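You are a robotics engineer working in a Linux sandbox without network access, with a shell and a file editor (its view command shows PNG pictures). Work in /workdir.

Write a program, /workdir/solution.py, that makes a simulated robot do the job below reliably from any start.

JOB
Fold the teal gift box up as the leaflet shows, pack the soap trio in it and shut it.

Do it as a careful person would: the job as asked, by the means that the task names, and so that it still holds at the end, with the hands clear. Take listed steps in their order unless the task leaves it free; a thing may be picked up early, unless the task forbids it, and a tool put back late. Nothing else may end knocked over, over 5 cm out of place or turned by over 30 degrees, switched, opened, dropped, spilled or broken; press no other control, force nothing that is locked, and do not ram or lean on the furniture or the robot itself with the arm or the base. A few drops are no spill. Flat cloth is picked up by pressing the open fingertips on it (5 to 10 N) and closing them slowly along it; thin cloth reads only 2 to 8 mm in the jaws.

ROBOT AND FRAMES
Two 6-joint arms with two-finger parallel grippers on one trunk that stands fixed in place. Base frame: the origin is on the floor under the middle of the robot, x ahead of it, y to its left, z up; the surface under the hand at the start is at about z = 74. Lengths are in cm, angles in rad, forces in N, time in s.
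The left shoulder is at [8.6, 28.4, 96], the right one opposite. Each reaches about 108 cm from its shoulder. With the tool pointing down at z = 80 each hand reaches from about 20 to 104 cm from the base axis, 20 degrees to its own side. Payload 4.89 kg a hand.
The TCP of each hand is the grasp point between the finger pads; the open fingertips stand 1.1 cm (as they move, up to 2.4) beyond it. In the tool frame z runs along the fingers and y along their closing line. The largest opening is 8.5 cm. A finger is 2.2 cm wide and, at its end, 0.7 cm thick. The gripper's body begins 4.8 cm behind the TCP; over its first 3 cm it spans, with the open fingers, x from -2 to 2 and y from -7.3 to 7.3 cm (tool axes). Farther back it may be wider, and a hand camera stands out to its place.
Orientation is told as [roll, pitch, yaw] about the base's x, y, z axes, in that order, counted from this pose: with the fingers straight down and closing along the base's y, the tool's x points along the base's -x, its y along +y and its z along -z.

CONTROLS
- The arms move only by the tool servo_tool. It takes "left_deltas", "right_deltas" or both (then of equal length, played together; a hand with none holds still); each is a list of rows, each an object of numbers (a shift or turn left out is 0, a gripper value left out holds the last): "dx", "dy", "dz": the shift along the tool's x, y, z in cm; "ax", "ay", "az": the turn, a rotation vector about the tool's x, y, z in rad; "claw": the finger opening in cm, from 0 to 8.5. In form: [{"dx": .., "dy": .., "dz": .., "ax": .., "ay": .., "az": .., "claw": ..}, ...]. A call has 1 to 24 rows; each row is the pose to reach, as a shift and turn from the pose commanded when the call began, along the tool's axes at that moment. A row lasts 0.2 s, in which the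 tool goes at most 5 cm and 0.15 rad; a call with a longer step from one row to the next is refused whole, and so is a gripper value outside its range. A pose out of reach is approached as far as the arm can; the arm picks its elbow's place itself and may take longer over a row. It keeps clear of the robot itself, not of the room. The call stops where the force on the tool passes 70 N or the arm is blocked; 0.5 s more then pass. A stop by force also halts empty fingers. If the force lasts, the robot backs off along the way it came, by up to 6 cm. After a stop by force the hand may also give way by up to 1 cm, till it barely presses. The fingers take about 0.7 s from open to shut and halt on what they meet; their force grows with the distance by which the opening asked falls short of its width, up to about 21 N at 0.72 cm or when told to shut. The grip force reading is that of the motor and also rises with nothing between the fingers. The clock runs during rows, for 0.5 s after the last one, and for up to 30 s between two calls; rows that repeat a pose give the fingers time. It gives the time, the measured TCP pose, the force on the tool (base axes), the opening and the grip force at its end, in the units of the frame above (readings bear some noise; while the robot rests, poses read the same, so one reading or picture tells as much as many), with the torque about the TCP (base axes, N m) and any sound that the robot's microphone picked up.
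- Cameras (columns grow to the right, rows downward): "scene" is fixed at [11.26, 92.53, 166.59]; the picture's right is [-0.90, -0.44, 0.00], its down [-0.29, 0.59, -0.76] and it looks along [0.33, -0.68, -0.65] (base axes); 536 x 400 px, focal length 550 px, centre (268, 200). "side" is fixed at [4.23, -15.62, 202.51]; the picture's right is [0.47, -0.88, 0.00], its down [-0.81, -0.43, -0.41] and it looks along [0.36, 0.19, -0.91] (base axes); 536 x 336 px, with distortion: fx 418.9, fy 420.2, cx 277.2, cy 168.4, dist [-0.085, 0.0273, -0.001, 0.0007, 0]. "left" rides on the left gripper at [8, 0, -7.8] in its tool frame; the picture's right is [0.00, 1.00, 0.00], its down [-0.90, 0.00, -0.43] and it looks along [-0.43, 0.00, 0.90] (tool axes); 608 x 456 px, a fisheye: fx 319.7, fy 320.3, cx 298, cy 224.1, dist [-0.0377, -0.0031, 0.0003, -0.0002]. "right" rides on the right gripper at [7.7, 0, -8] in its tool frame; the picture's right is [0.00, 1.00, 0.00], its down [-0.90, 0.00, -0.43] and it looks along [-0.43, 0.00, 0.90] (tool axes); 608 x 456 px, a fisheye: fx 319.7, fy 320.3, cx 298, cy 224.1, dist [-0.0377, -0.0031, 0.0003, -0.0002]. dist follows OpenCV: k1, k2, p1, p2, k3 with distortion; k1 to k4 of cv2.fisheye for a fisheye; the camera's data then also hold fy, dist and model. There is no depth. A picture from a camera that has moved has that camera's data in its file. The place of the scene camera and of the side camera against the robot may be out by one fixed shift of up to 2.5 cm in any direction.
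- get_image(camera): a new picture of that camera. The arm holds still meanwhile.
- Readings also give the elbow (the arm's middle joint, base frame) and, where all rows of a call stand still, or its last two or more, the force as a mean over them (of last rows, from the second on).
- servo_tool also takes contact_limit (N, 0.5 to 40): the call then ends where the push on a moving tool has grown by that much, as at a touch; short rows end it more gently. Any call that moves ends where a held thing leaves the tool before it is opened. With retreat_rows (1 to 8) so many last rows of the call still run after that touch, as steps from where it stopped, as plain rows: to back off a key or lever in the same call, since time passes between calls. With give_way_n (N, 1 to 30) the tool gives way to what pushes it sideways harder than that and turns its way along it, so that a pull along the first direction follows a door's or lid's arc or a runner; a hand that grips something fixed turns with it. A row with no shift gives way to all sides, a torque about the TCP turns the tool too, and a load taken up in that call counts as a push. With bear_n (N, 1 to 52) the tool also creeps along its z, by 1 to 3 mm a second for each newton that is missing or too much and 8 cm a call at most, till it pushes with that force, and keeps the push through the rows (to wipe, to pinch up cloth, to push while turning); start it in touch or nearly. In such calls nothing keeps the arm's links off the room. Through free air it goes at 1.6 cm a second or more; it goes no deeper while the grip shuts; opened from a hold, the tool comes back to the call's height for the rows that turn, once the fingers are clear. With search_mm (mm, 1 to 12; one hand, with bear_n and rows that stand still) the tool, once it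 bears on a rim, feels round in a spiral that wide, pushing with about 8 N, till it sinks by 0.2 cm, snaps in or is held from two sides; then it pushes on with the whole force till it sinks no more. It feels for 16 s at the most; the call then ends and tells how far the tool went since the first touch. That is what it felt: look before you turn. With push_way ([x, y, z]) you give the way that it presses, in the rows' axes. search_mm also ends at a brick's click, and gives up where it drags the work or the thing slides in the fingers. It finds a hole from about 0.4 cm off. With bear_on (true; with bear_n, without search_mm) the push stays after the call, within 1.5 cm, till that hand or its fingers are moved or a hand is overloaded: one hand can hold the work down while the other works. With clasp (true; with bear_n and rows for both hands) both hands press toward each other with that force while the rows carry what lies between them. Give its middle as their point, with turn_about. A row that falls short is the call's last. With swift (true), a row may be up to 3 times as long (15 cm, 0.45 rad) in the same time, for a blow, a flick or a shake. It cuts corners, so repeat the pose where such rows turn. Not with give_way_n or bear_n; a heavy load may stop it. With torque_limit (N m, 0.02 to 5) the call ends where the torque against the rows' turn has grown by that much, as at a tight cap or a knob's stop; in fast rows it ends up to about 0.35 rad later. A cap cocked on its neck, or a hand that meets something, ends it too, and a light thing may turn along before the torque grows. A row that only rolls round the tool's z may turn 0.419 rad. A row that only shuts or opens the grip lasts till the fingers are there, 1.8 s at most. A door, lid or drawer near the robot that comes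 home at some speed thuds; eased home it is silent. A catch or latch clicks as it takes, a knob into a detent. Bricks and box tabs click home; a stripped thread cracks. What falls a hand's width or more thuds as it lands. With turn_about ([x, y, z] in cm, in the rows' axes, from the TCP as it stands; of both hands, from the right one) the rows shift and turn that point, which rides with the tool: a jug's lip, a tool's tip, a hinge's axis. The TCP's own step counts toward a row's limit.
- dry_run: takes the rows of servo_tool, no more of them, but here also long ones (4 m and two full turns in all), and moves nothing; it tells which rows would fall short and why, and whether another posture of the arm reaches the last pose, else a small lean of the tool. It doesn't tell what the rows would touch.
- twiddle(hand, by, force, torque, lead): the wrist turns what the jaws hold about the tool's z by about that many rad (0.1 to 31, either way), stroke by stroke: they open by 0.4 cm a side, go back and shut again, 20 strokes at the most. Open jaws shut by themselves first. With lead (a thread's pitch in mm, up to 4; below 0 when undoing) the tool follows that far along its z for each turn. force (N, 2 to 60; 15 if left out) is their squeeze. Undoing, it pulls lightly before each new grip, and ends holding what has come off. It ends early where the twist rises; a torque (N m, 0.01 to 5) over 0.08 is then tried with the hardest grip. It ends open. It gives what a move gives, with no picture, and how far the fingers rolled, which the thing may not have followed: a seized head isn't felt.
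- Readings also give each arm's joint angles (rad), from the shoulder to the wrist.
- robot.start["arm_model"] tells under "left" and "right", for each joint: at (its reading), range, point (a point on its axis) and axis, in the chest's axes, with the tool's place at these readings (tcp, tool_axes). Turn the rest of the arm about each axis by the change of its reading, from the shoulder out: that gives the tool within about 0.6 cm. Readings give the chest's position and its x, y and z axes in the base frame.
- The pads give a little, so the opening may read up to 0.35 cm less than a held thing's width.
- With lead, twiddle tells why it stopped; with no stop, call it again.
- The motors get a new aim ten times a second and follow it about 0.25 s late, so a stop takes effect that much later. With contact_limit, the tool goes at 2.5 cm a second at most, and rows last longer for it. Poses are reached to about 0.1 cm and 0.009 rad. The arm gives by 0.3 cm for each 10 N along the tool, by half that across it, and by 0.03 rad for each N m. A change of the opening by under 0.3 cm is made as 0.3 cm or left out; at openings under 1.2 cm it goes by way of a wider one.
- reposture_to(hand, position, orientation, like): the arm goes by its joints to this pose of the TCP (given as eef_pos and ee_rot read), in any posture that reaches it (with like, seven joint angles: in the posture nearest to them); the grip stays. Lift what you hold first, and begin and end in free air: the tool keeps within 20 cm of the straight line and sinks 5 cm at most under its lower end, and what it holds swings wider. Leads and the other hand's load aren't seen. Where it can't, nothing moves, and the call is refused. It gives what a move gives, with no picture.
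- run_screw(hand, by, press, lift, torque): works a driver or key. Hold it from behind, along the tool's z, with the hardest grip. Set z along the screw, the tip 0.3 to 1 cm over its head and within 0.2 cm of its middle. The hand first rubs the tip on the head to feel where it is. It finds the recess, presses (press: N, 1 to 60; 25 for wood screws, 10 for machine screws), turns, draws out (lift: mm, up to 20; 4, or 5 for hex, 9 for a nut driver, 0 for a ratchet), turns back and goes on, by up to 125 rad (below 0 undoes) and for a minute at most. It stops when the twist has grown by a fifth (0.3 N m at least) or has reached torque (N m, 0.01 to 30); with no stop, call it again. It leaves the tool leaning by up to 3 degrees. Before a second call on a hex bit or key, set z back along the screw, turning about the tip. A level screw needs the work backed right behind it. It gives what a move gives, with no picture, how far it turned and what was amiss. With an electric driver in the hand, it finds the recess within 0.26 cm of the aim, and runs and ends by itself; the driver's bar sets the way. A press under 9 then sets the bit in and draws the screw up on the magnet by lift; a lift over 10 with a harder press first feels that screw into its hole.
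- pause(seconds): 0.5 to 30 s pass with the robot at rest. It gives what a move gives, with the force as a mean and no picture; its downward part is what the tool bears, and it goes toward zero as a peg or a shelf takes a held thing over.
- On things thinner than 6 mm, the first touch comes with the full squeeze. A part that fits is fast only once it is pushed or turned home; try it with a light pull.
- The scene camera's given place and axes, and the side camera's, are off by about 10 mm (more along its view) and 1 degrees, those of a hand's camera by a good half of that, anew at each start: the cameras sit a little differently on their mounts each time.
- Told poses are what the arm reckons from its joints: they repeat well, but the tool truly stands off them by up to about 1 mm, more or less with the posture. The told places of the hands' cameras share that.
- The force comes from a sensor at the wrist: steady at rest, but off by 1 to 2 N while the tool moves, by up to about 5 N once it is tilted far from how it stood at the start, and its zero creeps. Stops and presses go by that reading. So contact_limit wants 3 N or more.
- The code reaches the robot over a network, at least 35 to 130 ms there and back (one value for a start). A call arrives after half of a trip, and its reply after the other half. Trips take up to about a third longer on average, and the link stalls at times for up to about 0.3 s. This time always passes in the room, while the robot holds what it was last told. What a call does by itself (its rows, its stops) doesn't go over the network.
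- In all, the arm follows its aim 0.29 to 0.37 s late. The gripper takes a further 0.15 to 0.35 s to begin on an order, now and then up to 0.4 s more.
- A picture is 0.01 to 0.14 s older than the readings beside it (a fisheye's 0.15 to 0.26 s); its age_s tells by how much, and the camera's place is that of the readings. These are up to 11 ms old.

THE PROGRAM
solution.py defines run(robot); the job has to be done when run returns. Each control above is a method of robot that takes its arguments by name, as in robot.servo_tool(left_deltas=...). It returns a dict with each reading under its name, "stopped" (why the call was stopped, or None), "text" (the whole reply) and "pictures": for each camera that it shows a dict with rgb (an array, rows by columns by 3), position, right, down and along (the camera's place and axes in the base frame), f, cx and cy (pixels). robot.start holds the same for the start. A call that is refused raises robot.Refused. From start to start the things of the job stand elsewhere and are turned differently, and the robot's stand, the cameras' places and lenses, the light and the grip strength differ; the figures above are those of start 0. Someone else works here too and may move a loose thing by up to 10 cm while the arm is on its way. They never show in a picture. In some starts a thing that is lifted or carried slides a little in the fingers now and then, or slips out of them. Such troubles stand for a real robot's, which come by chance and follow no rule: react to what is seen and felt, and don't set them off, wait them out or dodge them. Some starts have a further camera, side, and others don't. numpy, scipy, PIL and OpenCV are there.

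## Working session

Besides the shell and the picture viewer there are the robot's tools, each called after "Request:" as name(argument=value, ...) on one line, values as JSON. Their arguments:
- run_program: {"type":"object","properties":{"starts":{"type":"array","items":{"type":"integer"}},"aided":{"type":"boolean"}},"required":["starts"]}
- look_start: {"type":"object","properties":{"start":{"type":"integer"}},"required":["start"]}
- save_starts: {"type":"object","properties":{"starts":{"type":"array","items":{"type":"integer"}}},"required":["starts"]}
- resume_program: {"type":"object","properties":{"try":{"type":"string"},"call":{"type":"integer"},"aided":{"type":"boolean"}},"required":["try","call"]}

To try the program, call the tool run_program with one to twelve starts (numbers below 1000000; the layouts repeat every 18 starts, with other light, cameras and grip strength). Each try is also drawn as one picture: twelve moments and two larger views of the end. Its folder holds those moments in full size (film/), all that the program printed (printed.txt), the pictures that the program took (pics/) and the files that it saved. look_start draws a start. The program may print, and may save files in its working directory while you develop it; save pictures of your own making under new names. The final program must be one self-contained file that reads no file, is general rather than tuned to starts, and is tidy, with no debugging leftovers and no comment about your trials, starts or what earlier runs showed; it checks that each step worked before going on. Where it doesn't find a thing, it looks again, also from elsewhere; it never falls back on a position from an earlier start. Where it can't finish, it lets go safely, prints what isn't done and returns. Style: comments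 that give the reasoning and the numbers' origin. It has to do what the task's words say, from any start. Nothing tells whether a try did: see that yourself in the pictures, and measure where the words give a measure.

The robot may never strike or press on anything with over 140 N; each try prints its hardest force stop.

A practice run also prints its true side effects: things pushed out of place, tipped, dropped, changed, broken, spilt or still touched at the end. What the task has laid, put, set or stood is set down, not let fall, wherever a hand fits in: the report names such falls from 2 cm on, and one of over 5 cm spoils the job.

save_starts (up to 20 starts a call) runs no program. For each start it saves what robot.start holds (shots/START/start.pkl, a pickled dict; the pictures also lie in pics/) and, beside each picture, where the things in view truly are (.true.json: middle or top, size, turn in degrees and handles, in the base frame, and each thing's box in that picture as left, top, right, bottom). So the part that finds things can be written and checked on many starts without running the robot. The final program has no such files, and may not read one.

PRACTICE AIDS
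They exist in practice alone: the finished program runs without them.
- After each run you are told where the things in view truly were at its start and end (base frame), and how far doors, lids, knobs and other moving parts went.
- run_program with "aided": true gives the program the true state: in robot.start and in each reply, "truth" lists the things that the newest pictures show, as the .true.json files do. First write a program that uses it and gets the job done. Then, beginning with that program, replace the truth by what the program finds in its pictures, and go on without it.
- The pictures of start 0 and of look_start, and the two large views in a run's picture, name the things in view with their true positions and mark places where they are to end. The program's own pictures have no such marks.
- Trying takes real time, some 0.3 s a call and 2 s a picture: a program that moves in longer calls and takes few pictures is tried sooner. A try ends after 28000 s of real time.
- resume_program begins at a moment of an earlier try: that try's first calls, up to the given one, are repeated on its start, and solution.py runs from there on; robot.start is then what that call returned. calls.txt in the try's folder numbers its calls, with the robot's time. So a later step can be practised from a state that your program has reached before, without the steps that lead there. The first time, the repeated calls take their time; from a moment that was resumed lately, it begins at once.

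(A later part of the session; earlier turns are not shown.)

```bash
cd /workdir; cat src/e_moves.py
```

```text
# ---------------------------------------------------------------------------------------------
# The handgrips. All ways are in the box frame and follow from the blank's measures above.

def pin(hand, spot, R, force, opening=0, brace=0):
    """Presses the fingertips on flat card, so that friction holds the box against the folding.

    The table holds only 0.45 of the force, so the hand can brace itself against a push to come:
    shifted by 1 cm, it takes about 12 N of it."""
    p = vec(*spot, CARD) - foremost(R, -Z, opening)
    hand.travel((p + 7 * Z, R, opening))
    if hand.go((p + 0.6 * Z, R), (p + 0.6 * Z, R), step=1, contact_limit=6):
        raise Setback('something is in the way of the holding hand')
    hand.tare()
    p += 0.05 * Z
    hand.go((p, R), step=0.3)
    hand.bear([(p + share * brace, R) for share in (0, 0, 0, 0.3, 0.6, 1, 1)], force)


def pin_side_flap(hand):
    """Holds the box by its still flat inner wall, well away from the ears and the lid."""
    pin(hand, (17.9, 0), lean(90, 20, 90), 40, opening=6)


def unpin(hand, height=8):
    p = hand.position       # a braced hand relaxes first, or it would drag the box along
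    hand.go((p - 0.4 * Z,), (p + height * Z,), step=2)
    hand.tare()


def withdraw(hand):
    """From wherever a step broke off: loosens the grip, backs out along the fingers and goes up."""
    hand.resync()
    p, R, width = hand.position, hand.aim[1], hand.read('width')
    if p[2] < 22:
        hand.go(*[(p, R, min(width + 2, 8.5) if width > 0.15 else 0)] * 4)
        p = p - 6 * R[:, 2]
        hand.travel((p, R), ((*p[:2], max(p[2], 24)), R))


def jaws(u, z, opening, inward=0, told=None, v=-1.2):
    """Jaws closing along u with their tips' middle at (u, v, z), the tool leaning inward."""
    p, R, _ = tips_at((u, v, z), turn(V, -inward) @ DOWN, opening)
    return p, R, opening if told is None else told


WALL_U = 8.975      # the middle of a finished side wall, which is three cards (1 cm) thick


def hold_wall(hand, force, v, z):
    """Takes a finished side wall between the fingers and presses it on the table."""
    hand.travel(jaws(15, 14, 3, v=v - 2), jaws(WALL_U, 9, 3, v=v))
    if hand.go(jaws(WALL_U, z, 3, v=v), step=1, contact_limit=5):
        raise Setback('the fingers did not get astride the side wall')
    hand.tare()
    hand.go(*[jaws(WALL_U, z, 1, told=0, v=v)] * 4)
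    hand.bear([jaws(WALL_U, z - 0.35, 1, told=0, v=v)] * 5, force)


def leave_wall(hand):
    p, R = hand.position, hand.aim[1]
    hand.go(*[(p, R)] * 2, *[(p, R, 3)] * 3, ((*p[:2], 10), R), ((20, -5, 18), R, 0))
    hand.tare()


def scoop(hand, edge, inward, force, length, R):
    """Raises a flat flap by its cut edge, as with a fingernail; gives where that edge was.

    No finger gets under 2.8 mm card. So its upright side is pressed against the edge until the
    friction there outweighs the crease, and then goes up along the edge's arc about the crease."""
    toe = foremost(R, -Z) + HALF_FINGER * inward
    edge, table = vec(*edge, 0), None
    for _ in range(3):
        p = edge - 0.8 * inward - toe
        hand.go((p + 6 * Z, R, 0))
        hand.tare()
        if hand.go((p + 0.5 * Z, R), (p + 0.5 * Z, R), step=1, contact_limit=6):
            raise Setback('something is in the way of the scooping finger')
        hand.tare()
        if table is None:
            if not hand.go((p - 0.5 * Z, R), step=0.1, contact_limit=3):
                raise Setback('no table beside the edge')
            table = hand.position[2]
        p[2] = table - 0.12     # a few N on the table, so that the finger cannot ride up the edge
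        hand.go((p, R), (p + 0.7 * inward, R), step=0.3)
        p += 0.7 * inward
        for _ in range(8):
            push = -hand.force @ inward - 0.4 * max(hand.force[2], 0)   # less the table's friction
            if push > force - 2:
                break
            p += inward * np.clip((force - push) * 0.025, 0.06, 0.35)
            hand.go((p, R))
        touched = hand.position + toe
        p[2] = table
        hand.go(*[(p + length * ((1 - cos_sin(a)[0]) * inward + cos_sin(a)[1] * Z)
                   + min(0.1, 0.008 * a) * inward, R) for a in range(4, 45, 4)], step=0.5)
        if -hand.force @ inward > 2:    # the flap now leans on the finger
            return touched
        hand.go(hand.shift(2 * Z))
        force += 3
    raise Setback('the flap would not come up')


def press_front_wall(hand, top, seconds, crease=FRONT_V):
    """Presses the raised front wall on to the angle top, with a fingertip beside its notch."""
    R = lean(0, 20, 90)     # leaning away from the holder
    toe = foremost(R, -Z) + HALF_FINGER * V

    def at(angle):
        # A wall that still leans outward meets the finger with its edge, 0.6 cm before the tip.
        c, s = cos_sin(angle)
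        radius, early = np.interp(angle, (70, 125), (3.2, 4.2)), np.interp(angle, (70, 90), (0.6, 0))
        return vec(2.7, crease - early - radius * c - 0.14 * s, 0.14 + radius * s - 0.14 * c) - toe, R

    ways = [at(angle) for angle in np.linspace(70, top, 9)]
    hand.go(*ways, step=0.7)
    hand.rig.wait(seconds)
    hand.go(*ways[-2::-1], ((4, -12, 7), R), ((16, -10, 14), R), step=1.5)


def raise_front_wall(worker, holder, top):
    # The holder's rubber pads, not its finger backs, must bear on the floor: they grip better.
    pin(holder, (0, 4), lean(100, 35, 100), 42, brace=-V)
    worker.rig.confirm(worker)
    worker.travel(((10, -13, 10), DOWN, 0))
    edge = scoop(worker, (2.7, FRONT_V - WALL), V, 20, WALL, DOWN)
    press_front_wall(worker, top, 10, edge[1] + WALL)
    unpin(holder)


def raise_tuck(worker, holder):
    """Stands the tuck flap up: it is the only handle by which the lid can be lifted."""
    pin(holder, (1, 16), lean(80, 35, 80), 42, brace=V)
    worker.rig.confirm(worker)
    worker.travel(((16, 22, 14), DOWN, 0))
    crease = scoop(worker, (2, END_V), -V, 20, END_V - TUCK_V, DOWN)[1] - (END_V - TUCK_V)
    worker.go(*[tips_at((2, crease + v + HALF_FINGER, 3.1), DOWN) for v in (1.8, -1.3)], step=0.7)
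    worker.rig.wait(3)
    worker.go(((2, crease + 5, 7), DOWN), ((14, 22, 14), DOWN))
    unpin(holder, 9)


def behind_back_wall(angle, R, above=0.0):
    """The way that has the fingertip on the back wall's outside, the wall being at an angle."""
    c, s = cos_sin(angle)
    spot = vec(3, BACK_V + 4.3 * c + 0.14 * s, 0.14 + 4.3 * s - 0.14 * c + above)
    return spot - foremost(R, -Z), R, 0


def press_back_wall(hand, top, seconds):
    """Presses the raised back wall on to the angle top. The tool leans clear of the lid."""
    R = lean(135, 42, 145)
    ways = [behind_back_wall(angle, R) for angle in np.linspace(60, top, 9)]
    p = ways[0][0] + 3 * V
    approach = [(p + (17, -3, 8), R, 0), (p + (17, 0, 2), R), (p, R)]
    hand.travel(*approach)
    hand.go(*ways, step=0.7)
    hand.rig.wait(seconds)
    hand.travel(*ways[::-2], *approach[::-1])


def raise_back_wall(worker, holder, top):
    """Swings lid and back wall up by the tuck flap, then presses the wall on from behind."""
    rig, crease = worker.rig, vec(0, BACK_V, 0.14)

    def handle(angle, pull=0.25):
        # The tuck's crease moves on its arc, pulled a little outward to keep the lid straight.
        c, s = cos_sin(angle)
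        R = turn(U, max(0, angle - 85) / 2) @ ACROSS
        return crease + (TUCK_V - BACK_V + pull) * vec(0, c, s) - 2.96 * R[:, 2], R

    def behind(angle, above=0.0):
        return behind_back_wall(angle, lean(90, 28, 135), above)

    pin(holder, (3, -2), lean(0, 35, 80), 35)
    rig.confirm(worker)
    grip = vec(0, TUCK_V, 3.1)
    worker.travel((grip + (0, 0.4, 9), ACROSS, 8.5))
    if worker.go((grip + 0.4 * V, ACROSS), step=1, contact_limit=6):
        raise Setback('the fingers did not get astride the tuck flap')
    worker.go((grip + 0.2 * V, ACROSS, 6), (grip + 0.1 * V, ACROSS, 4), (grip, ACROSS, 2),
              *[(grip, ACROSS, 0)] * 3)
    worker.go(*[handle(a) for a in range(5, 86, 5)], step=1.5)
    rig.wait(3)
    # Near 50 degrees the crease is slack, so the holder can change over to the side flap, out of
    # the lid's way.
    worker.go(*[handle(a, 0.1) for a in range(75, 44, -10)])
    unpin(holder, 7)
    holder.travel(((15, -2, 10),))
    pin_side_flap(holder)
    worker.go(*[handle(a) for a in range(50, 131, 5)], handle(135, 0), step=1.5)
    # Pulling farther would only bend the lid's crease. The wall itself is pressed from here on.
    unpin(holder, 6)
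    holder.travel(((18, 6, 13), behind(0)[1], 0), (behind(135)[0] + (6, 5, 8),), behind(135, 1.5))
    holder.go(behind(133), step=0.5)
    for angle in np.linspace(140, top, 3):
        rig.move({holder: [behind(angle + 0.7 * (angle - 138))], worker: [handle(angle - 3, 0.1)]},
                 step=4.9)
    rig.wait(10)
    rig.move({holder: [behind(135)], worker: [handle(135, 0.1)]}, step=4.9)
    holder.travel(behind(135, 2), (behind(135)[0] + (8, 6, 9),), ((24, 4, 16),))
    worker.go(*[handle(a, 0.1) for a in range(130, 89, -10)])
    worker.open(8.5)
    worker.travel(worker.shift(7 * Z), worker.shift(vec(20, 0, 7)))


def bend_ear(hand, end, top):
    """Sweeps a fingertip round an ear's upright crease; end is -1 at the front, 1 at the back."""
    ways = []
    for angle in (-50, -20, 10, 40, 70, 100, 130, top):
        c, s = cos_sin(angle)
        along, outside = vec(c, -end * s, 0), vec(s, end * c, 0)
        # At the back the tool leans away from the upright lid and its wing.
        toward = np.interp(angle, (0, 90, 170), (120, 75, 0))
        R = DOWN if end < 0 else lean(toward, np.interp(angle, (0, 90, 170), (42, 35, 25)), toward)
        radius = np.interp(angle, (0, 60, 120), (3.9, 3.6, 3.4))
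        finger = HALF_FINGER * abs(R[:, 0] @ outside) + 1.2 * abs(R[:, 1] @ outside) + CARD / 2
        ways.append(tips_at(vec(EAR_U, 5.7 * end, 1.6) + radius * along + finger * outside, R))
    p, R, _ = ways[0]
    hand.travel((p - 9 * R[:, 2] + (2, 2 * end, 0), R, 0), (p + 0.7 * end * V, R))
    hand.go(*ways, step=1.2)
    hand.rig.wait(3)
    p, R, _ = ways[-1]
    p = p - (1.5, 2.2 * end, 0)
    hand.travel((p, R), (p - 8 * R[:, 2], R), (p - 8 * R[:, 2] + (13, 0, 1), R))


def outer_tip(u, z, opening, inward=0, told=None):
    """Like jaws, but with the outer finger's tip at (u, z)."""
    c, s = cos_sin(inward)
    return jaws(u - opening / 2 * c, z - opening / 2 * s, opening, inward, told)


def go_gently(hand, ways, step, what):
    """Goes the ways one by one, and gives up where the card pushes back harder than it should."""
    for way in ways:
        hand.go(way, step=step)
        if np.linalg.norm(hand.force) > 45:
            raise Setback(f'{what} jammed')


def crease_side_flap(hand, flat):
    """Raises a side flap and breaks in the crease of its narrow top strip."""
    hand.travel(((24, 0, 14), ACROSS, 0))
    if flat:
        # The edge is felt more exactly than it is seen, and the top strip is only 0.7 cm wide.
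        edge = scoop(hand, (END_U, -0.3), -U, 14, 5.4, ACROSS)
        hand.rig.origin += hand.axes @ U * (edge[0] - END_U + 0.15)
    else:
        hand.travel(*[tips_at((END_U + 3, -1.5, z), ACROSS) for z in (8, 0.6)])

    def on_outer_wall(angle):
        c, s = cos_sin(angle)
        return jaws(OUTER_U + 4.1 * c - 0.14 * s + 1.1, 0.2 + 4.1 * s + 0.14 * c, 2.2)

    def lifted(angle):
        c, s = cos_sin(angle)
        return jaws(OUTER_U - 0.1 + WALL * c, 0.6 + WALL * s, 0.3, 15, 0)

    # Pushing the flap over bends its three creases by chance shares.
    hand.go(*[tips_at((u + HALF_FINGER, -1.5, z), ACROSS)
              for u, z in ((17.2, 3.6), (15.3, 5.9), (13, 7.7), (10, 8.4), (7.5, 8))], step=1)
    hand.travel(*[tips_at((u, -1.5, z), ACROSS) for u, z in ((13.1, 10), (15.1, 13))],
                jaws(13.8, 12.5, 7))
    # The top strip needs a bend of its own. The jaws take the flap between them, lay the outer
    # wall back on the table, and the outer finger rolls the strip up round the inner one.
    hand.go(jaws(13.8, 5.5, 7), jaws(13.4, 5, 2.2), *map(on_outer_wall, (50, 35, 20, 8)),
            outer_tip(15.5, 0.15, 2.2), step=1)
    go_gently(hand, [outer_tip(14.95, 0.1, 2.2), outer_tip(14.85, 0.33, 2.2, 6),
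                     outer_tip(14.6, 0.58, 2.2, 13), *[jaws(13.85, 0.4, 0.3, 13, 0)] * 2],
              0.15, 'the top strip')
    # The strip is bent far enough when the TCP has come to 13.6; stiffer card takes a harder push.
    for _ in range(3):
        short = hand.position[0] - 13.6
        if short < 0.1 or hand.force[0] > 32:
            break
        hand.go(hand.shift(short * vec(-1.5, 0, 0.7)), step=0.15)
    hand.rig.wait(5)
    hand.go(lifted(15), lifted(30), step=1)
    hand.open(4)
    hand.travel(hand.shift(-3 * hand.aim[1][:, 2]), jaws(14, 10.5, 4))


def close_side_wall(hand):
    """Stands a creased side flap up, rolls it over the ears and presses its two tabs home."""
    hand.rig.clicks = 0
    hand.travel(jaws(21, 10, 5, -20), outer_tip(22, 3, 5, -35))
    # The leaning open jaws form a V: one finger stands the wall up, the other turns the inner
    # wall down, and then they close on both.
    hand.go(*[outer_tip(u, z, 5, -35) for u, z in ((16, 3.2), (13, 3.5), (11, 3.7), (9.5, 3.8))], step=0.8)
    go_gently(hand, [outer_tip(9.5, *way) for way in (
        (3.8, 4.7, -17), (3.6, 4.4), (2, 3.6), (1.6, 2.7), (1.6, 1.7), (1.6, 0.95, 0, 0))],
        0.8, 'the inner wall')
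    # Sliding down, the inner pad drags the inner wall with it while it holds the tabs over their slots.
    hand.go(hand.shift(-1.1 * Z), step=0.2)
    hand.go((hand.position, hand.aim[1]))
    hand.open(3)
    hand.travel(hand.shift(6 * Z))
    for v in (-1.2, 2, -3):
        hand.travel(jaws(8.8, 7.5, 0, v=v))
        hand.go(jaws(8.8, 5.8, 0, v=v), step=0.8)
        hand.go(jaws(8.8, 4.9, 0, v=v), step=0.15)      # 0.7 cm into the wall's top: about 20 N
        hand.travel(jaws(8.8, 9, 0, v=v))
        if hand.rig.clicks >= 2:
            break


def on_lid(lid, u, along, inside=0.0):
    """A point by the lid, which stands at an angle (0 upright, 90 shut) on the back wall."""
    c, s = cos_sin(lid)
    return vec(u, BACK_V - along * s - inside * c, WALL + 0.14 + along * c - inside * s)


LID = TUCK_V - LID_V


def open_lid(hand, top):
    """Bends the lid back, so that the gripper fits over the floor with the soap."""
    def at(lid, clear=0.0):
        return tips_at(on_lid(lid, 5, 12.5, 0.14) - (1.2 + clear) * V, DOWN)

    hand.travel(((9, -1, 20), DOWN, 0), at(0, 2))
    hand.go(*map(at, np.linspace(0, top, 6)), step=1.5)
    hand.rig.wait(3)
    hand.travel(at(top / 2, 1), at(top / 2, 4), ((22, 0, 22), DOWN))


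def bend_tuck(hand, lid, tuck, top):
    """Grips the tuck flap from above and turns it about its crease, the lid leaning back."""
    def at(lid, tuck, opening=0):
        c, s = cos_sin(tuck)
        return tips_at(on_lid(lid, 2, LID + 1.2 * c, 1.2 * s), turn(U, lid + tuck) @ ACROSS, opening)

    def path(*corners):
        return [at(*p) for a, b in zip(corners, corners[1:]) for p in np.linspace(a, b, 7)[1:]]

    tuck = max(tuck, -lid)      # the jaws come straight down, and stand the flap up as they shut
    p, R, _ = at(lid, tuck, 7)
    hand.travel((p - 7 * R[:, 2], R, 7), (p, R))
    hand.go(at(lid, tuck, 3), *[at(lid, tuck)] * 4)
    hand.go(*path((lid, tuck), (-45, max(tuck, 40)), (-48, 80), (-48, top)), step=1.5)
    hand.rig.wait(5)
    # The lid is left about upright, where its wings can be reached from the sides.
    hand.go(*path((-48, top), (-10, 80)), at(12, 62), at(-5, 70), step=1.5)
    hand.go(*[at(-5, 70, 5)] * 3)
    hand.travel(hand.shift(-7 * hand.aim[1][:, 2]), ((16, 0, 26), ACROSS))


def bend_wing(hand, lid, gap):
    """Sweeps a wing from behind round its crease, till it is gap cm from the lid's inside."""
    def at(u, inside, along=5.3, angle=60):
        return tips_at(on_lid(lid, u, along, inside), turn(U, lid) @ lean(0, angle, 90))

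    # The tool leans to pass under the tuck flap, but only close to the box: farther out the
    # forearm would swing into the room's wall.
    hand.travel(at(15, -4, 12, 25), at(11.4, -3.5))
    hand.go(at(11.4, -1), at(10.9, 2), at(8.3, 3.8), at(5.9, 3.5), at(5.1, 2), at(5, gap), step=1.2)
    hand.rig.wait(5)
    hand.travel(at(5, 6.7), at(12, 6.7, 8, 50))


def shut_lid(hand, lid):
    """Takes lid and tuck between the open jaws, bends the tuck in and carries both home."""
    def at(lid, tuck, tilt=0.0, wider=0.0, from_tuck=False, sink=0.0):
        # One fingertip lies on the lid and one on the tuck, each 2.8 cm from their crease.
        c, s = cos_sin(tuck)
        back = on_lid(lid, 0, LID - 2.8, -0.14)
        front = on_lid(lid, 0, LID + 2.8 * c + 0.14 * s, 2.8 * s - 0.14 * c)
        line = back - front
        opening = np.linalg.norm(line) + wider
        pitch = math.degrees(math.atan2(line[2], line[1])) + tilt
        # A wrist straight behind the lid would be out of reach, so it leans to its own side there.
        aside = np.clip(-1.3 * pitch - 5, 0, 45)
        R = turn(U, pitch) @ lean(90, aside, 90)
        half = turn(U, pitch) @ V * opening / 2
        corner = turn(U, pitch) @ Z * HALF_FINGER * cos_sin(aside)[1]
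        return tips_at((front + half if from_tuck else back - half) + corner - sink * Z, R, opening)

    p, R, opening = at(lid, 60, 26, from_tuck=True)
    hand.travel((p + (8, 0, 8), ACROSS, opening), (p + (2, 1, 4), R), (p + (0, 0.7, 2), R))
    # At 112 degrees the tuck's edge passes inside the front wall as the lid comes down.
    for way in ((p, R), at(lid + 7, 85, 8, from_tuck=True, sink=0.15),
                at(lid + 10, 100, sink=0.15), at(lid + 13, 112, sink=0.15)):
        hand.go(way, step=1)
    if hand.go(*[at(a, 112, sink=0.15) for a in (15, 25, 35, 45, 53, 60, 66, 72) if a > lid + 13],
               step=0.5, contact_limit=20):
        raise Setback('the lid caught on a wall')
    # The front finger swings clear of the front wall, and the other presses the lid home.
    hand.go(at(75, 105, -20, 0.6), at(78, 105, -40, 2),
            *[at(a, 105, 37.5 - a, 2) for a in (82, 86, 89, 91, 93)], step=0.5)
    hand.rig.wait(6)
    hand.go(hand.shift(0.5 * Z), hand.shift(2 * Z), step=0.5)
    hand.travel(hand.shift(8 * Z))




def press_lid(hand):
    """Presses home a lid whose tuck flap is already within the front wall."""
    hand.travel(tips_at((8, -3, 17), ACROSS), tips_at((0, -3, 13), ACROSS))
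    hand.go(tips_at((0, -3, WALL - 0.2), ACROSS), step=0.4, contact_limit=15)
    hand.rig.wait(6)
    hand.go(hand.shift(2 * Z), step=0.5)
    hand.travel(hand.shift(8 * Z))
```

```bash
cd /workdir; cat src/f_job.py src/g_run.py
```

```text
# ---------------------------------------------------------------------------------------------
# The job

# The creases of a side whose wall has clicked home.
LOCKED = {'outer': 90, 'top': 93, 'inner': 87, 'front ear': 90, 'back ear': 90}
SPRUNG = (50, 50, 60)       # the first three of them, where a creased flap stands free
SOAP_U = 29.5       # the soap waits this far to the right of the box: 6 cm beyond the flat flap


class Job(Rig):
    def __init__(self, robot):
        super().__init__(robot)
        self.left, self.right = self.hands['left'], self.hands['right']
        self.mounts = {name: np.zeros(6) for name in HANDS}
        self.casts = {name: colour_cast(robot.start['pictures'][name]) for name in HANDS}
        self.box = {**dict.fromkeys(NAMES[1:], 0.0), 'x': 55.0, 'y': 10.0, 'yaw': -90.0}
        self.soap = None            # x, y, yaw and the quality of that sighting
        self.span = None            # the free stretch of the table, in x
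        self.views = []
        self.calibrated = self.carrying = self.packed = False
        self.expected = {}          # the angles that the running step aims at
        self.loose = set()          # the creases that are bent but not locked
        self.creased, self.locked = set(), set()    # the sides whose flap has got so far
        self.attempts = collections.Counter()

    # Looking

    def picture(self, hand):
        self.wait(0.5)      # a fisheye's picture is up to 0.26 s old
        picture = self.call('get_image', camera=hand.name)['pictures'][hand.name]
        return View(picture, self.casts[hand.name], self.mounts[hand.name])

    def pictures(self, way):
        self.travel({self.left: [way], self.right: [way]})
        return [self.picture(self.left), self.picture(self.right)]

    def box_frame(self):
        self.set_frame(*[self.box[k] for k in POSE])

    def note_soap(self):
        seen = sorted(filter(None, map(find_soap, self.views[-2:])), key=lambda soap: -soap[3])
        if seen and (seen[0][3] > 0.8 or not self.soap):
            self.soap = seen[0]
        # In the box a wall hides the soap's near end from either camera, so the mean is truer.
        if len(seen) == 2 and seen[1][3] > 0.8 and math.dist(seen[0][:2], seen[1][:2]) < 4:
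            self.soap = (*np.mean([soap[:2] for soap in seen], 0), *self.soap[2:])

    def survey(self):
        """Finds the flat blank from above, over one stretch of the table after the other."""
        for x in (38, 62, 80, 50):
            for y in (0, None):
                self.set_frame(*((x, y) if y is not None else (self.box['x'], self.box['y'] / 2)), -90)
                self.views = self.pictures(((22, 0, 32), DOWN, 0))
                self.box = search(self.views, {**self.box, 'x': x + 10, 'y': 10}, 50, 180)
                if agreement(self.views, refine(self.views, self.box, reaches=(16, 8))) < 0.15:
                    break
            else:
                self.box = refine(self.views, self.box, reaches=(16, 8, 4, 2, 2),
                                  mounts=list(self.mounts.values()))
                if agreement(self.views, self.box) > 0.75:
                    self.note_soap()
                    self.span = table_span(self.views, self.box, self.soap, 0)
                    return
        raise Setback('the flat box is not to be seen')

    def seek_soap(self):
        self.set_frame(self.box['x'], self.box['y'] / 2, -90)
        for place in ((22, 0, 32), (36, 0, 32), (30, 15, 32), (30, -10, 32)):
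            self.views = self.pictures((place, DOWN, 0))
            self.note_soap()
            if self.soap:
                return
        raise Setback('the soap is not to be seen')

    def calibrate(self):
        """Views of the flat blank with the hands turned three ways tell the cameras' errors."""
        views = [view for way in (((16, 6, 20), ACROSS, 0), ((12, -2, 16), lean(45, 25, 80), 0), HOME)
                 for view in self.pictures(way)]
        self.box = refine(views, search(views, self.box, 12, 30), reaches=(16, 8, 4, 2, 2),
                          mounts=list(self.mounts.values()))
        self.calibrated = agreement(views, self.box) > 0.85
        self.span = table_span(views[::-1], self.box, self.soap, self.box['y'])

    def look(self):
        """Looks at the box from both sides, and brings what is known of it up to date."""
        # Only a flat view shows whether a lid stands a few degrees proud of the walls.
        ways = [FLAT_VIEW, HOME] if self.expected.get('lid', 0) > 80 else [HOME]
        self.loose |= set(self.expected)
        for _ in range(3):
            place = self.box['x'], self.box['y']
            self.set_frame(*place, np.clip(self.box['yaw'], -100, -80))
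            self.views = [view for way in ways for view in self.pictures(way)]
            self.box = estimate(self.views, self.box, self.expected, self.loose)
            if math.dist(place, (self.box['x'], self.box['y'])) < 4:    # else the hands follow it
                break
        self.expected = {}
        self.note_soap()
        # A side wall that is not locked springs back to about 55 degrees.
        self.locked |= {side for side in self.creased if self.box[f'{side} outer'] > 78}
        fixed = {f'{side} {name}': angle for side in self.locked for name, angle in LOCKED.items()}
        if len(self.locked) == 2:
            fixed.update(front=90, back=90)
        self.box.update(fixed)
        self.loose -= set(fixed)

    def confirm(self, hand):
        """With the box pinned, the free hand checks that it still lies where it was seen."""
        view = self.picture(hand)
        box = refine([view], self.box, reaches=(4, 2, 2))
        if agreement([view], box) < 0.4:
            raise Setback('the box has been moved')
        self.box = box
        self.box_frame()

    # Making room

    def working_place(self):
        """Where the box has the table that the coming steps need, and is in reach."""
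        near, far = self.span
        # The flat front wall takes 12.5 cm before the middle, and scooping the tuck flap 31.5 cm
        # behind it. For that step the front wall may overhang the table's edge a little.
        in_front = 12.5 if self.box['front'] < 25 else 4.5 if self.box['back'] < 25 else 8.5
        # An upright hand reaches 92 cm from its arm's foot, and needs 31 cm to work freely. A box
        # that lies far off is moved toward the right arm, which does the work behind it.
        x = max(near + in_front, min(far - 31.5, 54.5, max(near + 17, 38)))
        return x, -np.clip(x - 52, 0, 10) * (1 if self.box['back'] < 25 else 0.3)

    def misplaced(self):
        x, y = self.working_place()
        slack = 1 if self.box['front'] < 25 else 1.5 if self.box['back'] < 25 else 2.5
        return (abs(self.box['x'] - x) > slack or abs(self.box['y'] - y) > 2.5
                or abs(wrap(self.box['yaw'] + 90)) > 4 * slack)

    def slide(self):
        """Drags the flat parts with a fingertip of each hand till the lid points straight ahead."""
        spots = [vec(*s, 0) for s in ((-12, 0), (12, 0), (-17, -2), (17, -2))]
        if not self.loose:
            spots += [vec(*s, 0) for s in ((0, -3), (0, 20), (-5, 16), (5, 16))]
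        here, yaw = vec(self.box['x'], self.box['y'], 0), self.box['yaw']
        way, swing = vec(*self.working_place(), 0) - here, np.clip(wrap(-90 - yaw), -35, 35)
        # The card lags behind the fingertips: by a tenth of their way, and more in turning.
        lead, spin = 1.1 * way, 1.25 * swing + np.clip(swing, -4, 4)
        pairs = [(a, b) for a in spots for b in spots if 22 < np.linalg.norm(a - b) < 30]
        across = turn(Z, yaw + spin / 2)[1]     # side by side, the arms keep out of each other's way
        pair = max(pairs, key=lambda p: across @ (p[0] - p[1]) / np.linalg.norm(p[0] - p[1]))
        self.set_frame(*here[:2], -90)

        def at(hand, share, height):
            spot = pair[hand is self.right]
            p = turn(Z, yaw + share * spin) @ spot + share * lead + (CARD + height) * Z
            return tips_at(p @ hand.axes, DOWN)

        def both(*stations):
            return {hand: [at(hand, *s) for s in stations] for hand in (self.left, self.right)}

        self.travel(both((0, 10)))
        if self.move(both((0, 0.6), (0, 0.6)), step=1, contact_limit=6):
            raise Setback('something is in the way of the sliding fingers')
        for hand in self.hands.values():
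            hand.tare()
        # 0.3 cm too deep is a push of 10 N, which lets the pads take the card along.
        count = int(max(abs(spin) / 2.5, np.linalg.norm(lead) / 0.8, 4))
        self.move(both((0, 0), *[(k / count, -0.3) for k in range(count + 1)]))
        self.travel({hand: [hand.shift(10 * Z)] for hand in self.hands.values()})
        self.box.update(zip(POSE, (*(here + way)[:2], wrap(yaw + swing))))

    # The soap

    def soap_frame(self):
        """The box's frame, or the one that it is about to be slid to."""
        if self.creased or not self.misplaced():
            self.box_frame()
        else:
            self.set_frame(*self.working_place(), -90)

    def soap_in_frame(self):
        return (soap_corners(*self.soap[:3]) - self.origin) @ self.axes

    def soap_in_the_way(self):
        # Scooping the right flap takes the table up to 25 cm from the middle.
        self.soap_frame()
        corners = self.soap_in_frame()
        return corners[:, 0].min() < 25.3 or corners[:, 0].max() > 45 or abs(corners[:, 1]).max() > 24

    def soap_packed(self):
        # The wings come down 7.3 cm from the middle, and the tuck flap needs 1.3 cm at the front.
        self.box_frame()
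        corners = self.soap_in_frame()
        return abs(corners[:, 0]).max() < 7.3 and -4.2 < corners[:, 1].min() < corners[:, 1].max() < 5.8

    def grip_soap(self):
        """Takes the soap across its middle and lifts it just clear of the table."""
        hand, camera = self.right, -135     # the camera's side is chosen within the wrist's range
        for _ in range(4):
            x, y, yaw, _ = self.soap
            self.set_frame(x, y, camera + wrap(yaw - camera, 180))
            hand.travel(((0, 0, 15), ACROSS, 8.5))
            self.soap = find_soap(self.picture(hand))
            if not self.soap:
                break
            if self.soap[3] < 0.8 or math.dist(self.soap[:2], (x, y)) > 2:
                continue
            self.set_frame(*self.soap[:2], camera + wrap(self.soap[2] - camera, 180))
            hand.travel(((0, 0, 9), ACROSS, 6.8))
            if hand.go(((0, 0, 3), ACROSS), step=1, contact_limit=4):
                break
            hand.open(0)
            self.carrying = True
            self.check_grip()
            hand.go(hand.shift(1.2 * Z), step=0.6)
            return
        raise Setback('the soap could not be gripped')

    def check_grip(self):
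        if abs(self.right.read('width') - SOAP[1]) > 0.6:
            self.carrying, self.soap = False, None
            raise Setback('the soap is not in the hand')

    def set_soap_down(self):
        """Lowers the soap till it bears: 8 N also lay it flat if it has tilted in the fingers."""
        hand = self.right
        p, R = hand.aim
        if not hand.go(((*p[:2], min(p[2], 5.5)), R), step=0.6, contact_limit=6):
            hand.go(((*p[:2], 2.6), R), step=0.15, contact_limit=8)
        if hand.position[2] > 6.5:      # it has met a wall's top, so it goes down beside the box
            hand.go(((*p[:2], 11.5), R), ((SOAP_U, 0, 11.5), R), ((SOAP_U, 0, 5.5), R), step=2)
            hand.go(((SOAP_U, 0, 2.6), R), step=0.15, contact_limit=8)
        hand.go(*[(hand.position, R, 6.3)] * 4)
        self.carrying = False
        hand.travel(hand.shift(8 * Z), hand.shift(12 * Z, 8.5))
        self.soap = find_soap(self.picture(hand))

    def park_soap(self):
        """Sets the soap down to the right of the box's working place, out of the fingers' way."""
        self.grip_soap()
        self.soap_frame()
        self.right.go(((SOAP_U, 3, 4.2), DOWN), step=1.5, swing=0.08)
        self.check_grip()
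        self.set_soap_down()

    def pack_soap(self):
        hand = self.right
        self.grip_soap()
        self.box_frame()
        if hand.position[0] > 20:
            hand.go(((20, -0.5, 4.2), ACROSS), step=1.5, swing=0.08)
            self.check_grip()
            # If it meets the table too soon it has slid down the fingers, and is gripped afresh.
            if hand.go(((20, -0.5, 3.35), ACROSS), step=0.15, contact_limit=4):
                raise Setback('the soap has slid in the fingers')
        self.confirm(self.left)
        # The soap passes 3 cm over the walls: that is more than it can slide without falling.
        hand.go(((*hand.aim[0][:2], 11.5), hand.aim[1]), ((0, -0.5, 11.5), ACROSS), step=2)
        self.check_grip()
        self.set_soap_down()
        hand.travel(((12, -3, 20), ACROSS))

    # The leaflet's steps. A crease rests at about 0.58 of the angle that it was bent to.

    def front_wall(self):
        self.expected = {'front': 90, 'left front ear': -18, 'right front ear': -18}
        top = min(155 + 6 * self.attempts['front wall'], 168)
        if self.box['front'] < 25:
            raise_front_wall(self.right, self.left, top)
        else:
            with self.pinned('right') as hand:
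                self.right_front_wall(hand, top, 10)

    def right_front_wall(self, hand, top, seconds):
        hand.travel(tips_at((6, -14, 10), DOWN), tips_at((2.7, -13, 1.2), DOWN))
        press_front_wall(hand, top, seconds)

    def tuck_handle(self):
        self.expected = {'tuck': 65}
        raise_tuck(self.right, self.left)

    def back_wall(self):
        self.expected = {'back': 88, 'lid': 0, 'tuck': 5, 'left back ear': -16, 'right back ear': -16}
        if self.box['back'] < 25:
            raise_back_wall(self.right, self.left, 152)
        else:
            with self.pinned('right') as hand:
                press_back_wall(hand, min(150 + 5 * self.attempts['back wall'], 162), 10)

    @contextlib.contextmanager
    def pinned(self, side):
        """Gives the hand of a side, while the other holds the box by its flap or finished wall."""
        worker, holder = self.hands[side], self.hands[OTHER[side]]
        if holder.name in self.locked:
            hold_wall(holder, 20, -3.2, 3.3)
        else:
            pin_side_flap(holder)
        self.confirm(worker)
        yield worker
        worker.travel(HOME)
        leave_wall(holder) if holder.name in self.locked else unpin(holder)

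    def ears(self, side):
        ends = [(end, name) for end, name in ((1, f'{side} back ear'), (-1, f'{side} front ear'))
                if self.box[name] < 78]
        self.expected = {'front': 85, 'back': 85, **{name: 90 for _, name in ends}}
        with self.pinned(side) as hand:
            for end, _ in ends:
                bend_ear(hand, end, min(160 + 4 * self.attempts[f'{side} ears'], 168))

    def square_walls(self):
        """Folding the ears in pushes their walls outward; the side walls need them upright."""
        self.expected = {'front': 88, 'back': 88}
        with self.pinned('right') as hand:
            if self.box['front'] < 86:
                self.right_front_wall(hand, 95, 1)
            if self.box['back'] < 86:
                press_back_wall(hand, 87, 1)

    def side_wall(self, side):
        worker, holder = self.hands[side], self.hands[OTHER[side]]
        creases = [f'{side} {name}' for name in ('outer', 'top', 'inner')]
        # The holder works from within the box, where the flap cannot tip it over.
        if holder.name in self.locked:
            hold_wall(holder, 30, -1.2, 1)
        else:
            pin(holder, (3, -1), lean(40, 26, 70), 30)
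        self.confirm(worker)
        if side not in self.creased:
            self.expected = dict(zip(creases, SPRUNG))
            crease_side_flap(worker, flat=sum(self.box[name] for name in creases) < 20)
            self.creased.add(side)
        self.box.update(zip(creases, SPRUNG))
        self.expected = {**dict(zip(creases, LOCKED.values())), 'front': 88, 'back': 88}
        close_side_wall(worker)
        if self.clicks >= 2:    # one for each tab
            self.locked.add(side)
            self.box.update(self.expected)
        worker.travel(HOME)
        leave_wall(holder) if holder.name in self.locked else unpin(holder, 9)

    def lid_back(self):
        self.expected = {'lid': -20}
        with self.pinned('right') as hand:
            open_lid(hand, -45 - 8 * self.attempts['open lid'])

    def tuck(self):
        self.expected = {'lid': -5, 'tuck': 70}
        with self.pinned('right') as hand:
            bend_tuck(hand, self.box['lid'], self.box['tuck'], 120)

    def wing(self, side):
        self.expected = {'lid': -5, 'tuck': 58, f'{side} wing': 100}
        with self.pinned(side) as hand:
            bend_wing(hand, self.box['lid'] + 2, 0.2)

    def shut(self):
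        self.expected = {'lid': 90, 'tuck': 88}
        if self.box['lid'] > 65:
            press_lid(self.right)
        else:
            shut_lid(self.right, self.box['lid'])

    # The order of the steps

    def next_step(self):
        """The first step that the last look does not show as done: name, method, arguments."""
        box, attempts = self.box, self.attempts
        if not self.span:
            return 'find box', self.survey
        if self.packed and box['lid'] > 65:
            return None if box['lid'] > 86 else ('shut lid', self.shut)
        if not self.soap and not self.packed:
            return 'find soap', self.seek_soap
        if 'right' not in self.locked and self.soap_in_the_way():
            return 'set soap aside', self.park_soap
        if not self.creased and not self.loose & {'left outer', 'right outer'} and self.misplaced():
            return 'slide box', self.slide
        if not self.calibrated:
            return 'calibrate', self.calibrate
        if not self.creased:
            # Ears that are folded in keep their wall from being bent any farther.
            if box['front'] < (82 if not attempts['right ears'] else 25):
                return 'front wall', self.front_wall
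            if box['back'] < 25 and box['tuck'] < 45:
                return 'raise tuck flap', self.tuck_handle
            if box['back'] < (82 if not attempts['right ears'] else 25):
                return 'back wall', self.back_wall
            for side in ('right', 'left'):
                if min(box[f'{side} front ear'], box[f'{side} back ear']) < 78:
                    return f'{side} ears', self.ears, side
            if min(box['front'], box['back']) < (85 if not attempts['square walls'] else 76):
                return 'square walls', self.square_walls
        for side in ('right', 'left'):
            if side not in self.locked:
                return f'{side} side wall', self.side_wall, side
        self.packed = self.packed or self.soap_packed()
        if not self.packed:
            return ('open lid', self.lid_back) if box['lid'] > -10 else ('pack soap', self.pack_soap)
        if box['tuck'] < 45:
            return 'tuck flap', self.tuck
        for side in ('right', 'left'):
            if box[f'{side} wing'] < 92:
                return f'{side} wing', self.wing, side
        return 'shut lid', self.shut

    def let_go(self):
        """Sets down what is carried and draws both hands out, the one that pins the box last."""
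        if self.carrying:
            self.box_frame()
            self.set_soap_down()
        for hand in sorted(self.hands.values(), key=lambda hand: hand.force[2]):
            with contextlib.suppress(Setback, self.robot.Refused):  # the other may still get out
                withdraw(hand)

    def attempt(self, name, step, *arguments):
        try:
            self.box_frame()
            step(*arguments)
        except (Setback, self.robot.Refused) as trouble:
            print(f'{name}: {trouble}')
            self.let_go()
        self.attempts[name] += 1
        if name not in ('find box', 'find soap'):
            self.look()

    def work(self):
        """Gives None when the job is done, else the name of the step that would not work."""
        while step := self.next_step():
            if self.attempts[step[0]] >= (15 if step[0] == 'slide box' else 6):
                return step[0]
            self.attempt(*step)
        return None


def run(robot):
    job = Job(robot)
    try:
        failed = job.work()
    except (Setback, robot.Refused) as trouble:
        failed = f'getting the hands clear ({trouble})'
        with contextlib.suppress(Setback, robot.Refused):
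            job.let_go()
    print(f'Not done: "{failed}" and what follows it.' if failed else 'The box is folded, packed and shut.')
```

```bash
cd /workdir; cat lg.sh; ./sm.py 068 | cut -c1-220 | head -150
```

```text
#!/bin/bash
# lg.sh RUN [FROM-step [TO-step]] : summary, or all lines of steps
if [ -z "$2" ]; then grep -E "====|SEEN|TRUTH|span|!!!!|heard" runs/$1/log.txt | sed -E 's/ tilt 0//; s/ stale \[\]//; s/  +/ /g' | cut -c1-190
else awk -v a="==== $2" -v n="${3:-1}" '$0==a{c++} /^====/{on=($0==a && c==n)} on' runs/$1/log.txt | sed -E 's/  +/ /g; s/stopped in //' | cut -c1-150; fi
068_start0 | findbo, setsoas, slidebo !'stopped in row 5 (left hand): the force on the tool passed it, slidebo !'stopped in row 6 (left hand): the force on the tool passed it, slidebo !'stopped in row 6 (left hand): the 

068_start2 | findbo, setsoas, slidebo, calib, frontwa 91, slidebo, raisetufl 65, backwa 90, rightea 89/89, leftea 90/92/86/83, squarwa 86/93, rightsiwa 2c, leftsiwa 2c, openli -21, packso, tuckfl -5/68, rightwi 96, leftw

068_start3 | findbo, setsoas, slidebo, calib, frontwa 91, raisetufl 64, backwa 90, rightea 92/91, leftea 92/92/87/83, squarwa 86/92, rightsiwa 0c extra, rightsiwa 2c, leftsiwa 2c, openli -20, packso, tuckfl -5/68, rightw

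068_start6 | findbo, setsoas, slidebo, slidebo, calib, frontwa 90, slidebo, raisetufl 65, backwa 88, slidebo, rightea 89/89, leftea 91/89/86/80, squarwa 92/90, rightsiwa 2c, leftsiwa 2c, openli -21, packso, tuckfl -5/67,

068_start8 | findbo, setsoas, slidebo, slidebo, calib, frontwa 91, slidebo, raisetufl 65, backwa 91, rightea 93/89, leftea 93/91/86/82, squarwa 92/93, rightsiwa 0c extra, leftsiwa agree 0.55 0c extra, openli -19 agree 0.

068_start9 | findbo, setsoas, slidebo !'the left arm fell short of its pose'), slidebo !'the left arm fell short of its pose'), slidebo !'stopped in row 8 (left hand): the force on the tool passed it, slidebo !'stopped i
```

```bash
cd /workdir; ./lg.sh 068_start8 "right side wall" 0 | cut -c1-200
```

```text
(no output)
```

```bash
cd /workdir; ./lg.sh 068_start8 "right side wall" 1 | cut -c1-170
```

```text
==== right side wall
 [231] pin:633 l p=[ 2.98 -0.83 9.89] F=[-0.3 -0.9 0.8] w=0.0 
 [232] pin:634 l p=[ 3.12 -0.81 3.41] F=[-0.6 0.1 -0.2] w=0.0 
 [233] pin:638 l p=[ 3. -0.79 2.97] F=[-0. 0.7 0. ] w=0.0 
 [234] pin:639 l p=[ 3.02 -0.79 2.78] F=[ 2.2 -5. 29.4] w=0.0 
[236] confirm (55.01 -2.64 -94.7) fr truth (55.06 -2.72 -94.6) fr
 [237] crease_side_flap:866 <l [ 2.96 -0.76 2.78] [ 3. -5. 30.]> r p=[24.05 -0.01 14. ] F=[ 0.4 -0.6 -0.1] w=0.0 
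 [238] scoop:697 <l [ 2.96 -0.77 2.78] [ 2. -5. 30.]> r p=[22.36 -0.33 8.36] F=[0.1 0.1 0. ] w=0.0 
 [239] scoop:699 <l [ 2.96 -0.76 2.78] [ 2. -6. 30.]> r p=[22.25 -0.31 2.89] F=[-0.2 0.4 -0.5] w=0.0 
 [240] scoop:703 <l [ 2.96 -0.76 2.78] [ 2. -5. 30.]> r p=[22.3 -0.33 2.41] F=[-0.1 -0.6 1.2] w=0.0 row 8 (right hand): the force on the tool changed 
 [241] scoop:707 <l [ 2.96 -0.76 2.78] [ 2. -5. 30.]> r p=[21.65 -0.28 2.4 ] F=[ 1.3 -0.7 2.3] w=0.0 
 [242] scoop:714 <l [ 2.95 -0.76 2.78] [ 3. -5. 30.]> r p=[21.58 -0.25 2.4 ] F=[ 9.8 -0.8 3. ] w=0.0 
 [243] scoop:714 <l [ 2.96 -0.76 2.78] [ 2. -5. 30.]> r p=[21.56 -0.25 2.41] F=[13.4 -0.3 2.8] w=0.0 
 [244] scoop:717 <l [ 3.04 -0.75 2.8 ] [ 5. -5. 29.]> r p=[19.78 -0.27 6.4 ] F=[ 9. -1.8 6.3] w=0.0 
 [245] crease_side_flap:883 <l [ 3.32 -0.8 2.78] [ 5. -7. 30.]> r p=[ 8.66 -1.49 10.41] F=[ 0.4 -0.2 -0.1] w=0.0 
 [246] crease_side_flap:885 <l [ 3.32 -0.8 2.78] [ 5. -7. 30.]> r p=[13.86 -1.1 14.21] F=[ 0.2 -0.1 0. ] w=7.03 
 [247] crease_side_flap:889 <l [ 3.31 -0.78 2.78] [ 6. -7. 30.]> r p=[14.45 -1.15 2.74] F=[1.7 0. 5.1] w=2.24 
 [248] crease_side_flap:891 <l [ 3.31 -0.78 2.78] [ 5. -6. 30.]> r p=[13.93 -1.13 2.72] F=[ 3.5 -0. 7. ] w=2.2 
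 [249] crease_side_flap:891 <l [ 3.31 -0.78 2.78] [ 5. -7. 30.]> r p=[13.49 -1.13 2.76] F=[ 0.8 -0.5 4.6] w=2.2 
 [250] crease_side_flap:891 <l [ 3.31 -0.78 2.78] [ 5. -6. 30.]> r p=[13.01 -1.15 2.83] F=[ 1.2 -0.3 3.8] w=2.2 
 [251] crease_side_flap:891 <l [ 3.31 -0.77 2.78] [ 5. -6. 30.]> r p=[13.33 -1.21 2.72] F=[ 0.1 -0.4 -0.2] w=0.0 
 [252] crease_side_flap:891 <l [ 3.31 -0.77 2.78] [ 5. -6. 30.]> r p=[13.31 -1.22 2.74] F=[ 0.5 -0.9 -0.2] w=0.0 
 [254] crease_side_flap:901 <l [ 3.3 -0.76 2.78] [ 5. -6. 30.]> r p=[13.23 -1.23 5.53] F=[ 0.5 -1. -0.3] w=0.0 
 [255] crease_side_flap:902 <l [ 3.3 -0.76 2.78] [ 5. -6. 30.]> r p=[13.23 -1.17 5.56] F=[ 0.7 -0.8 -0.2] w=3.99 
 [256] crease_side_flap:903 <l [ 3.29 -0.76 2.78] [ 5. -6. 30.]> r p=[14.01 -1.15 12.8 ] F=[ 0. 0. -0.4] w=3.99 
 [257] close_side_wall:909 <l [ 3.29 -0.76 2.78] [ 5. -6. 30.]> r p=[21.16 -1.33 6.04] F=[-1.2 1.1 1.8] w=5.0 
 [258] close_side_wall:912 <l [ 3.29 -0.75 2.78] [ 5. -6. 30.]> r p=[ 8.63 -1.2 6.96] F=[-0.3 -0.3 -0.2] w=5.0 
 [259] close_side_wall:913 <l [ 3.29 -0.75 2.78] [ 4. -6. 30.]> r p=[ 7.81 -1.16 6.59] F=[ 0.7 -0.8 -0.9] w=4.69 
 [260] close_side_wall:913 <l [ 3.28 -0.75 2.78] [ 3. -5. 29.]> r p=[ 7.25 -1.23 5.89] F=[ 0.9 -1.3 -1. ] w=4.41 
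 [261] close_side_wall:913 <l [ 3.28 -0.75 2.78] [ 4. -6. 30.]> r p=[ 7.65 -1.17 4.33] F=[ 0.6 -1.2 -1. ] w=3.6 
 [262] close_side_wall:913 <l [ 3.28 -0.75 2.78] [ 5. -6. 30.]> r p=[ 8.08 -1.18 3.99] F=[ 0.9 -1.6 -1.2] w=2.69 
 [263] close_side_wall:913 <l [ 3.28 -0.74 2.78] [ 4. -6. 30.]> r p=[ 8.6 -1.19 4.06] F=[ 0.7 -1.3 -1.2] w=1.68 
 [264] close_side_wall:913 <l [ 3.25 -0.72 2.77] [ 3. -5. 30.]> r p=[ 8.8 -1.18 4.02] F=[-5.4 -1.1 -1.4] w=0.32 
 [265] close_side_wall:917 <l [ 3.24 -0.72 2.78] [ 3. -4. 29.]> r p=[ 8.8 -1.09 3.79] F=[-3.3 -2.7 18.9] w=0.32 
 [266] close_side_wall:918 <l [ 3.24 -0.72 2.77] [ 3. -5. 30.]> r p=[ 8.74 -1.1 3.8 ] F=[-1.7 -0. -1.3] w=0.32 
 [267] close_side_wall:919 <l [ 3.25 -0.71 2.77] [ 3. -5. 29.]> r p=[ 8.74 -1.14 3.84] F=[ 1.1 -1.2 -1.3] w=3.01 
 [268] close_side_wall:920 <l [ 3.25 -0.71 2.77] [ 3. -4. 29.]> r p=[ 8.74 -1.04 9.84] F=[ 1.1 -1.3 -1.8] w=3.01 
 [269] close_side_wall:922 <l [ 3.25 -0.71 2.77] [ 3. -5. 30.]> r p=[ 8.84 -1.18 9.86] F=[0. 0. 0.2] w=0.0 
 [270] close_side_wall:923 <l [ 3.25 -0.71 2.77] [ 3. -5. 29.]> r p=[ 8.8 -1.19 8.15] F=[0.1 0.2 0.1] w=0.0 
 [271] close_side_wall:924 <l [ 3.25 -0.71 2.77] [ 3. -5. 30.]> r p=[ 8.81 -1.24 7.23] F=[ 0.2 -0.1 1. ] w=0.0 
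 [272] close_side_wall:925 <l [ 3.25 -0.71 2.77] [ 3. -4. 29.]> r p=[ 8.78 -1.21 11.34] F=[ 0.4 -0.3 -0.2] w=0.0 
 [273] close_side_wall:922 <l [ 3.24 -0.71 2.77] [ 3. -4. 29.]> r p=[8.79 1.96 9.84] F=[-0.2 -0.1 0.5] w=0.0 
 [274] close_side_wall:923 <l [ 3.24 -0.71 2.77] [ 3. -4. 29.]> r p=[8.84 2. 8.19] F=[-0.3 0.2 0.3] w=0.0 
 [275] close_side_wall:924 <l [ 3.24 -0.71 2.77] [ 3. -4. 29.]> r p=[8.79 1.93 7.53] F=[ 0.2 -1.7 5.1] w=0.0 
 [276] close_side_wall:925 <l [ 3.24 -0.7 2.77] [ 3. -4. 29.]> r p=[ 8.82 1.95 11.36] F=[ 0.1 0.5 -0.4] w=0.0 
 [277] close_side_wall:922 <l [ 3.24 -0.7 2.77] [ 2. -3. 29.]> r p=[ 8.81 -2.92 9.84] F=[-0.2 0.5 0.5] w=0.0 
 [278] close_side_wall:923 <l [ 3.24 -0.7 2.77] [ 3. -5. 30.]> r p=[ 8.8 -3.06 8.21] F=[ 0.2 -0.5 0.1] w=0.0 
 [279] close_side_wall:924 <l [ 3.24 -0.7 2.77] [ 3. -4. 29.]> r p=[ 8.84 -2.96 7.45] F=[0.4 0.2 4. ] w=0.0 
 [280] close_side_wall:925 <l [ 3.24 -0.7 2.77] [ 3. -5. 29.]> r p=[ 8.82 -2.99 11.41] F=[ 0.4 -0.7 -0.6] w=0.0 
 [281] side_wall:1361 <l [ 3.24 -0.7 2.77] [ 4. -5. 30.]> r p=[22.01 -3.06 23.02] F=[-0.9 0.7 1. ] w=0.0 
 [282] unpin:649 l p=[ 3.42 -0.84 11.28] F=[-0.1 0.4 -0.8] w=0.0 
 [283] pictures:1061 l p=[22.03 -3.02 22.97] F=[1.1 0.1 0.5] w=0.0 r p=[22. -2.89 22.96] F=[-0.2 -0.6 0.1] w=0.0 
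[287] t=547 SEEN (54.98 -2.47 -95.4) front=91 back=84 Lfe=92 Lbe=90 Rfe=90 Rbe=90 Ro=90 Rt=93 Ri=87 agree 0.87 soap [ 62.86 -37.1 180.71 0.98]
 TRUTH (55.00 -2.50 -95.5) front=91 back=92 Lfe=90 Lbe=88 Rfe=89 Rbe=88 Ri=20 tilt 0 soap ([63.0, -37.0, 75.4], -180.0) stale ['back', 'front', 'lid']
```

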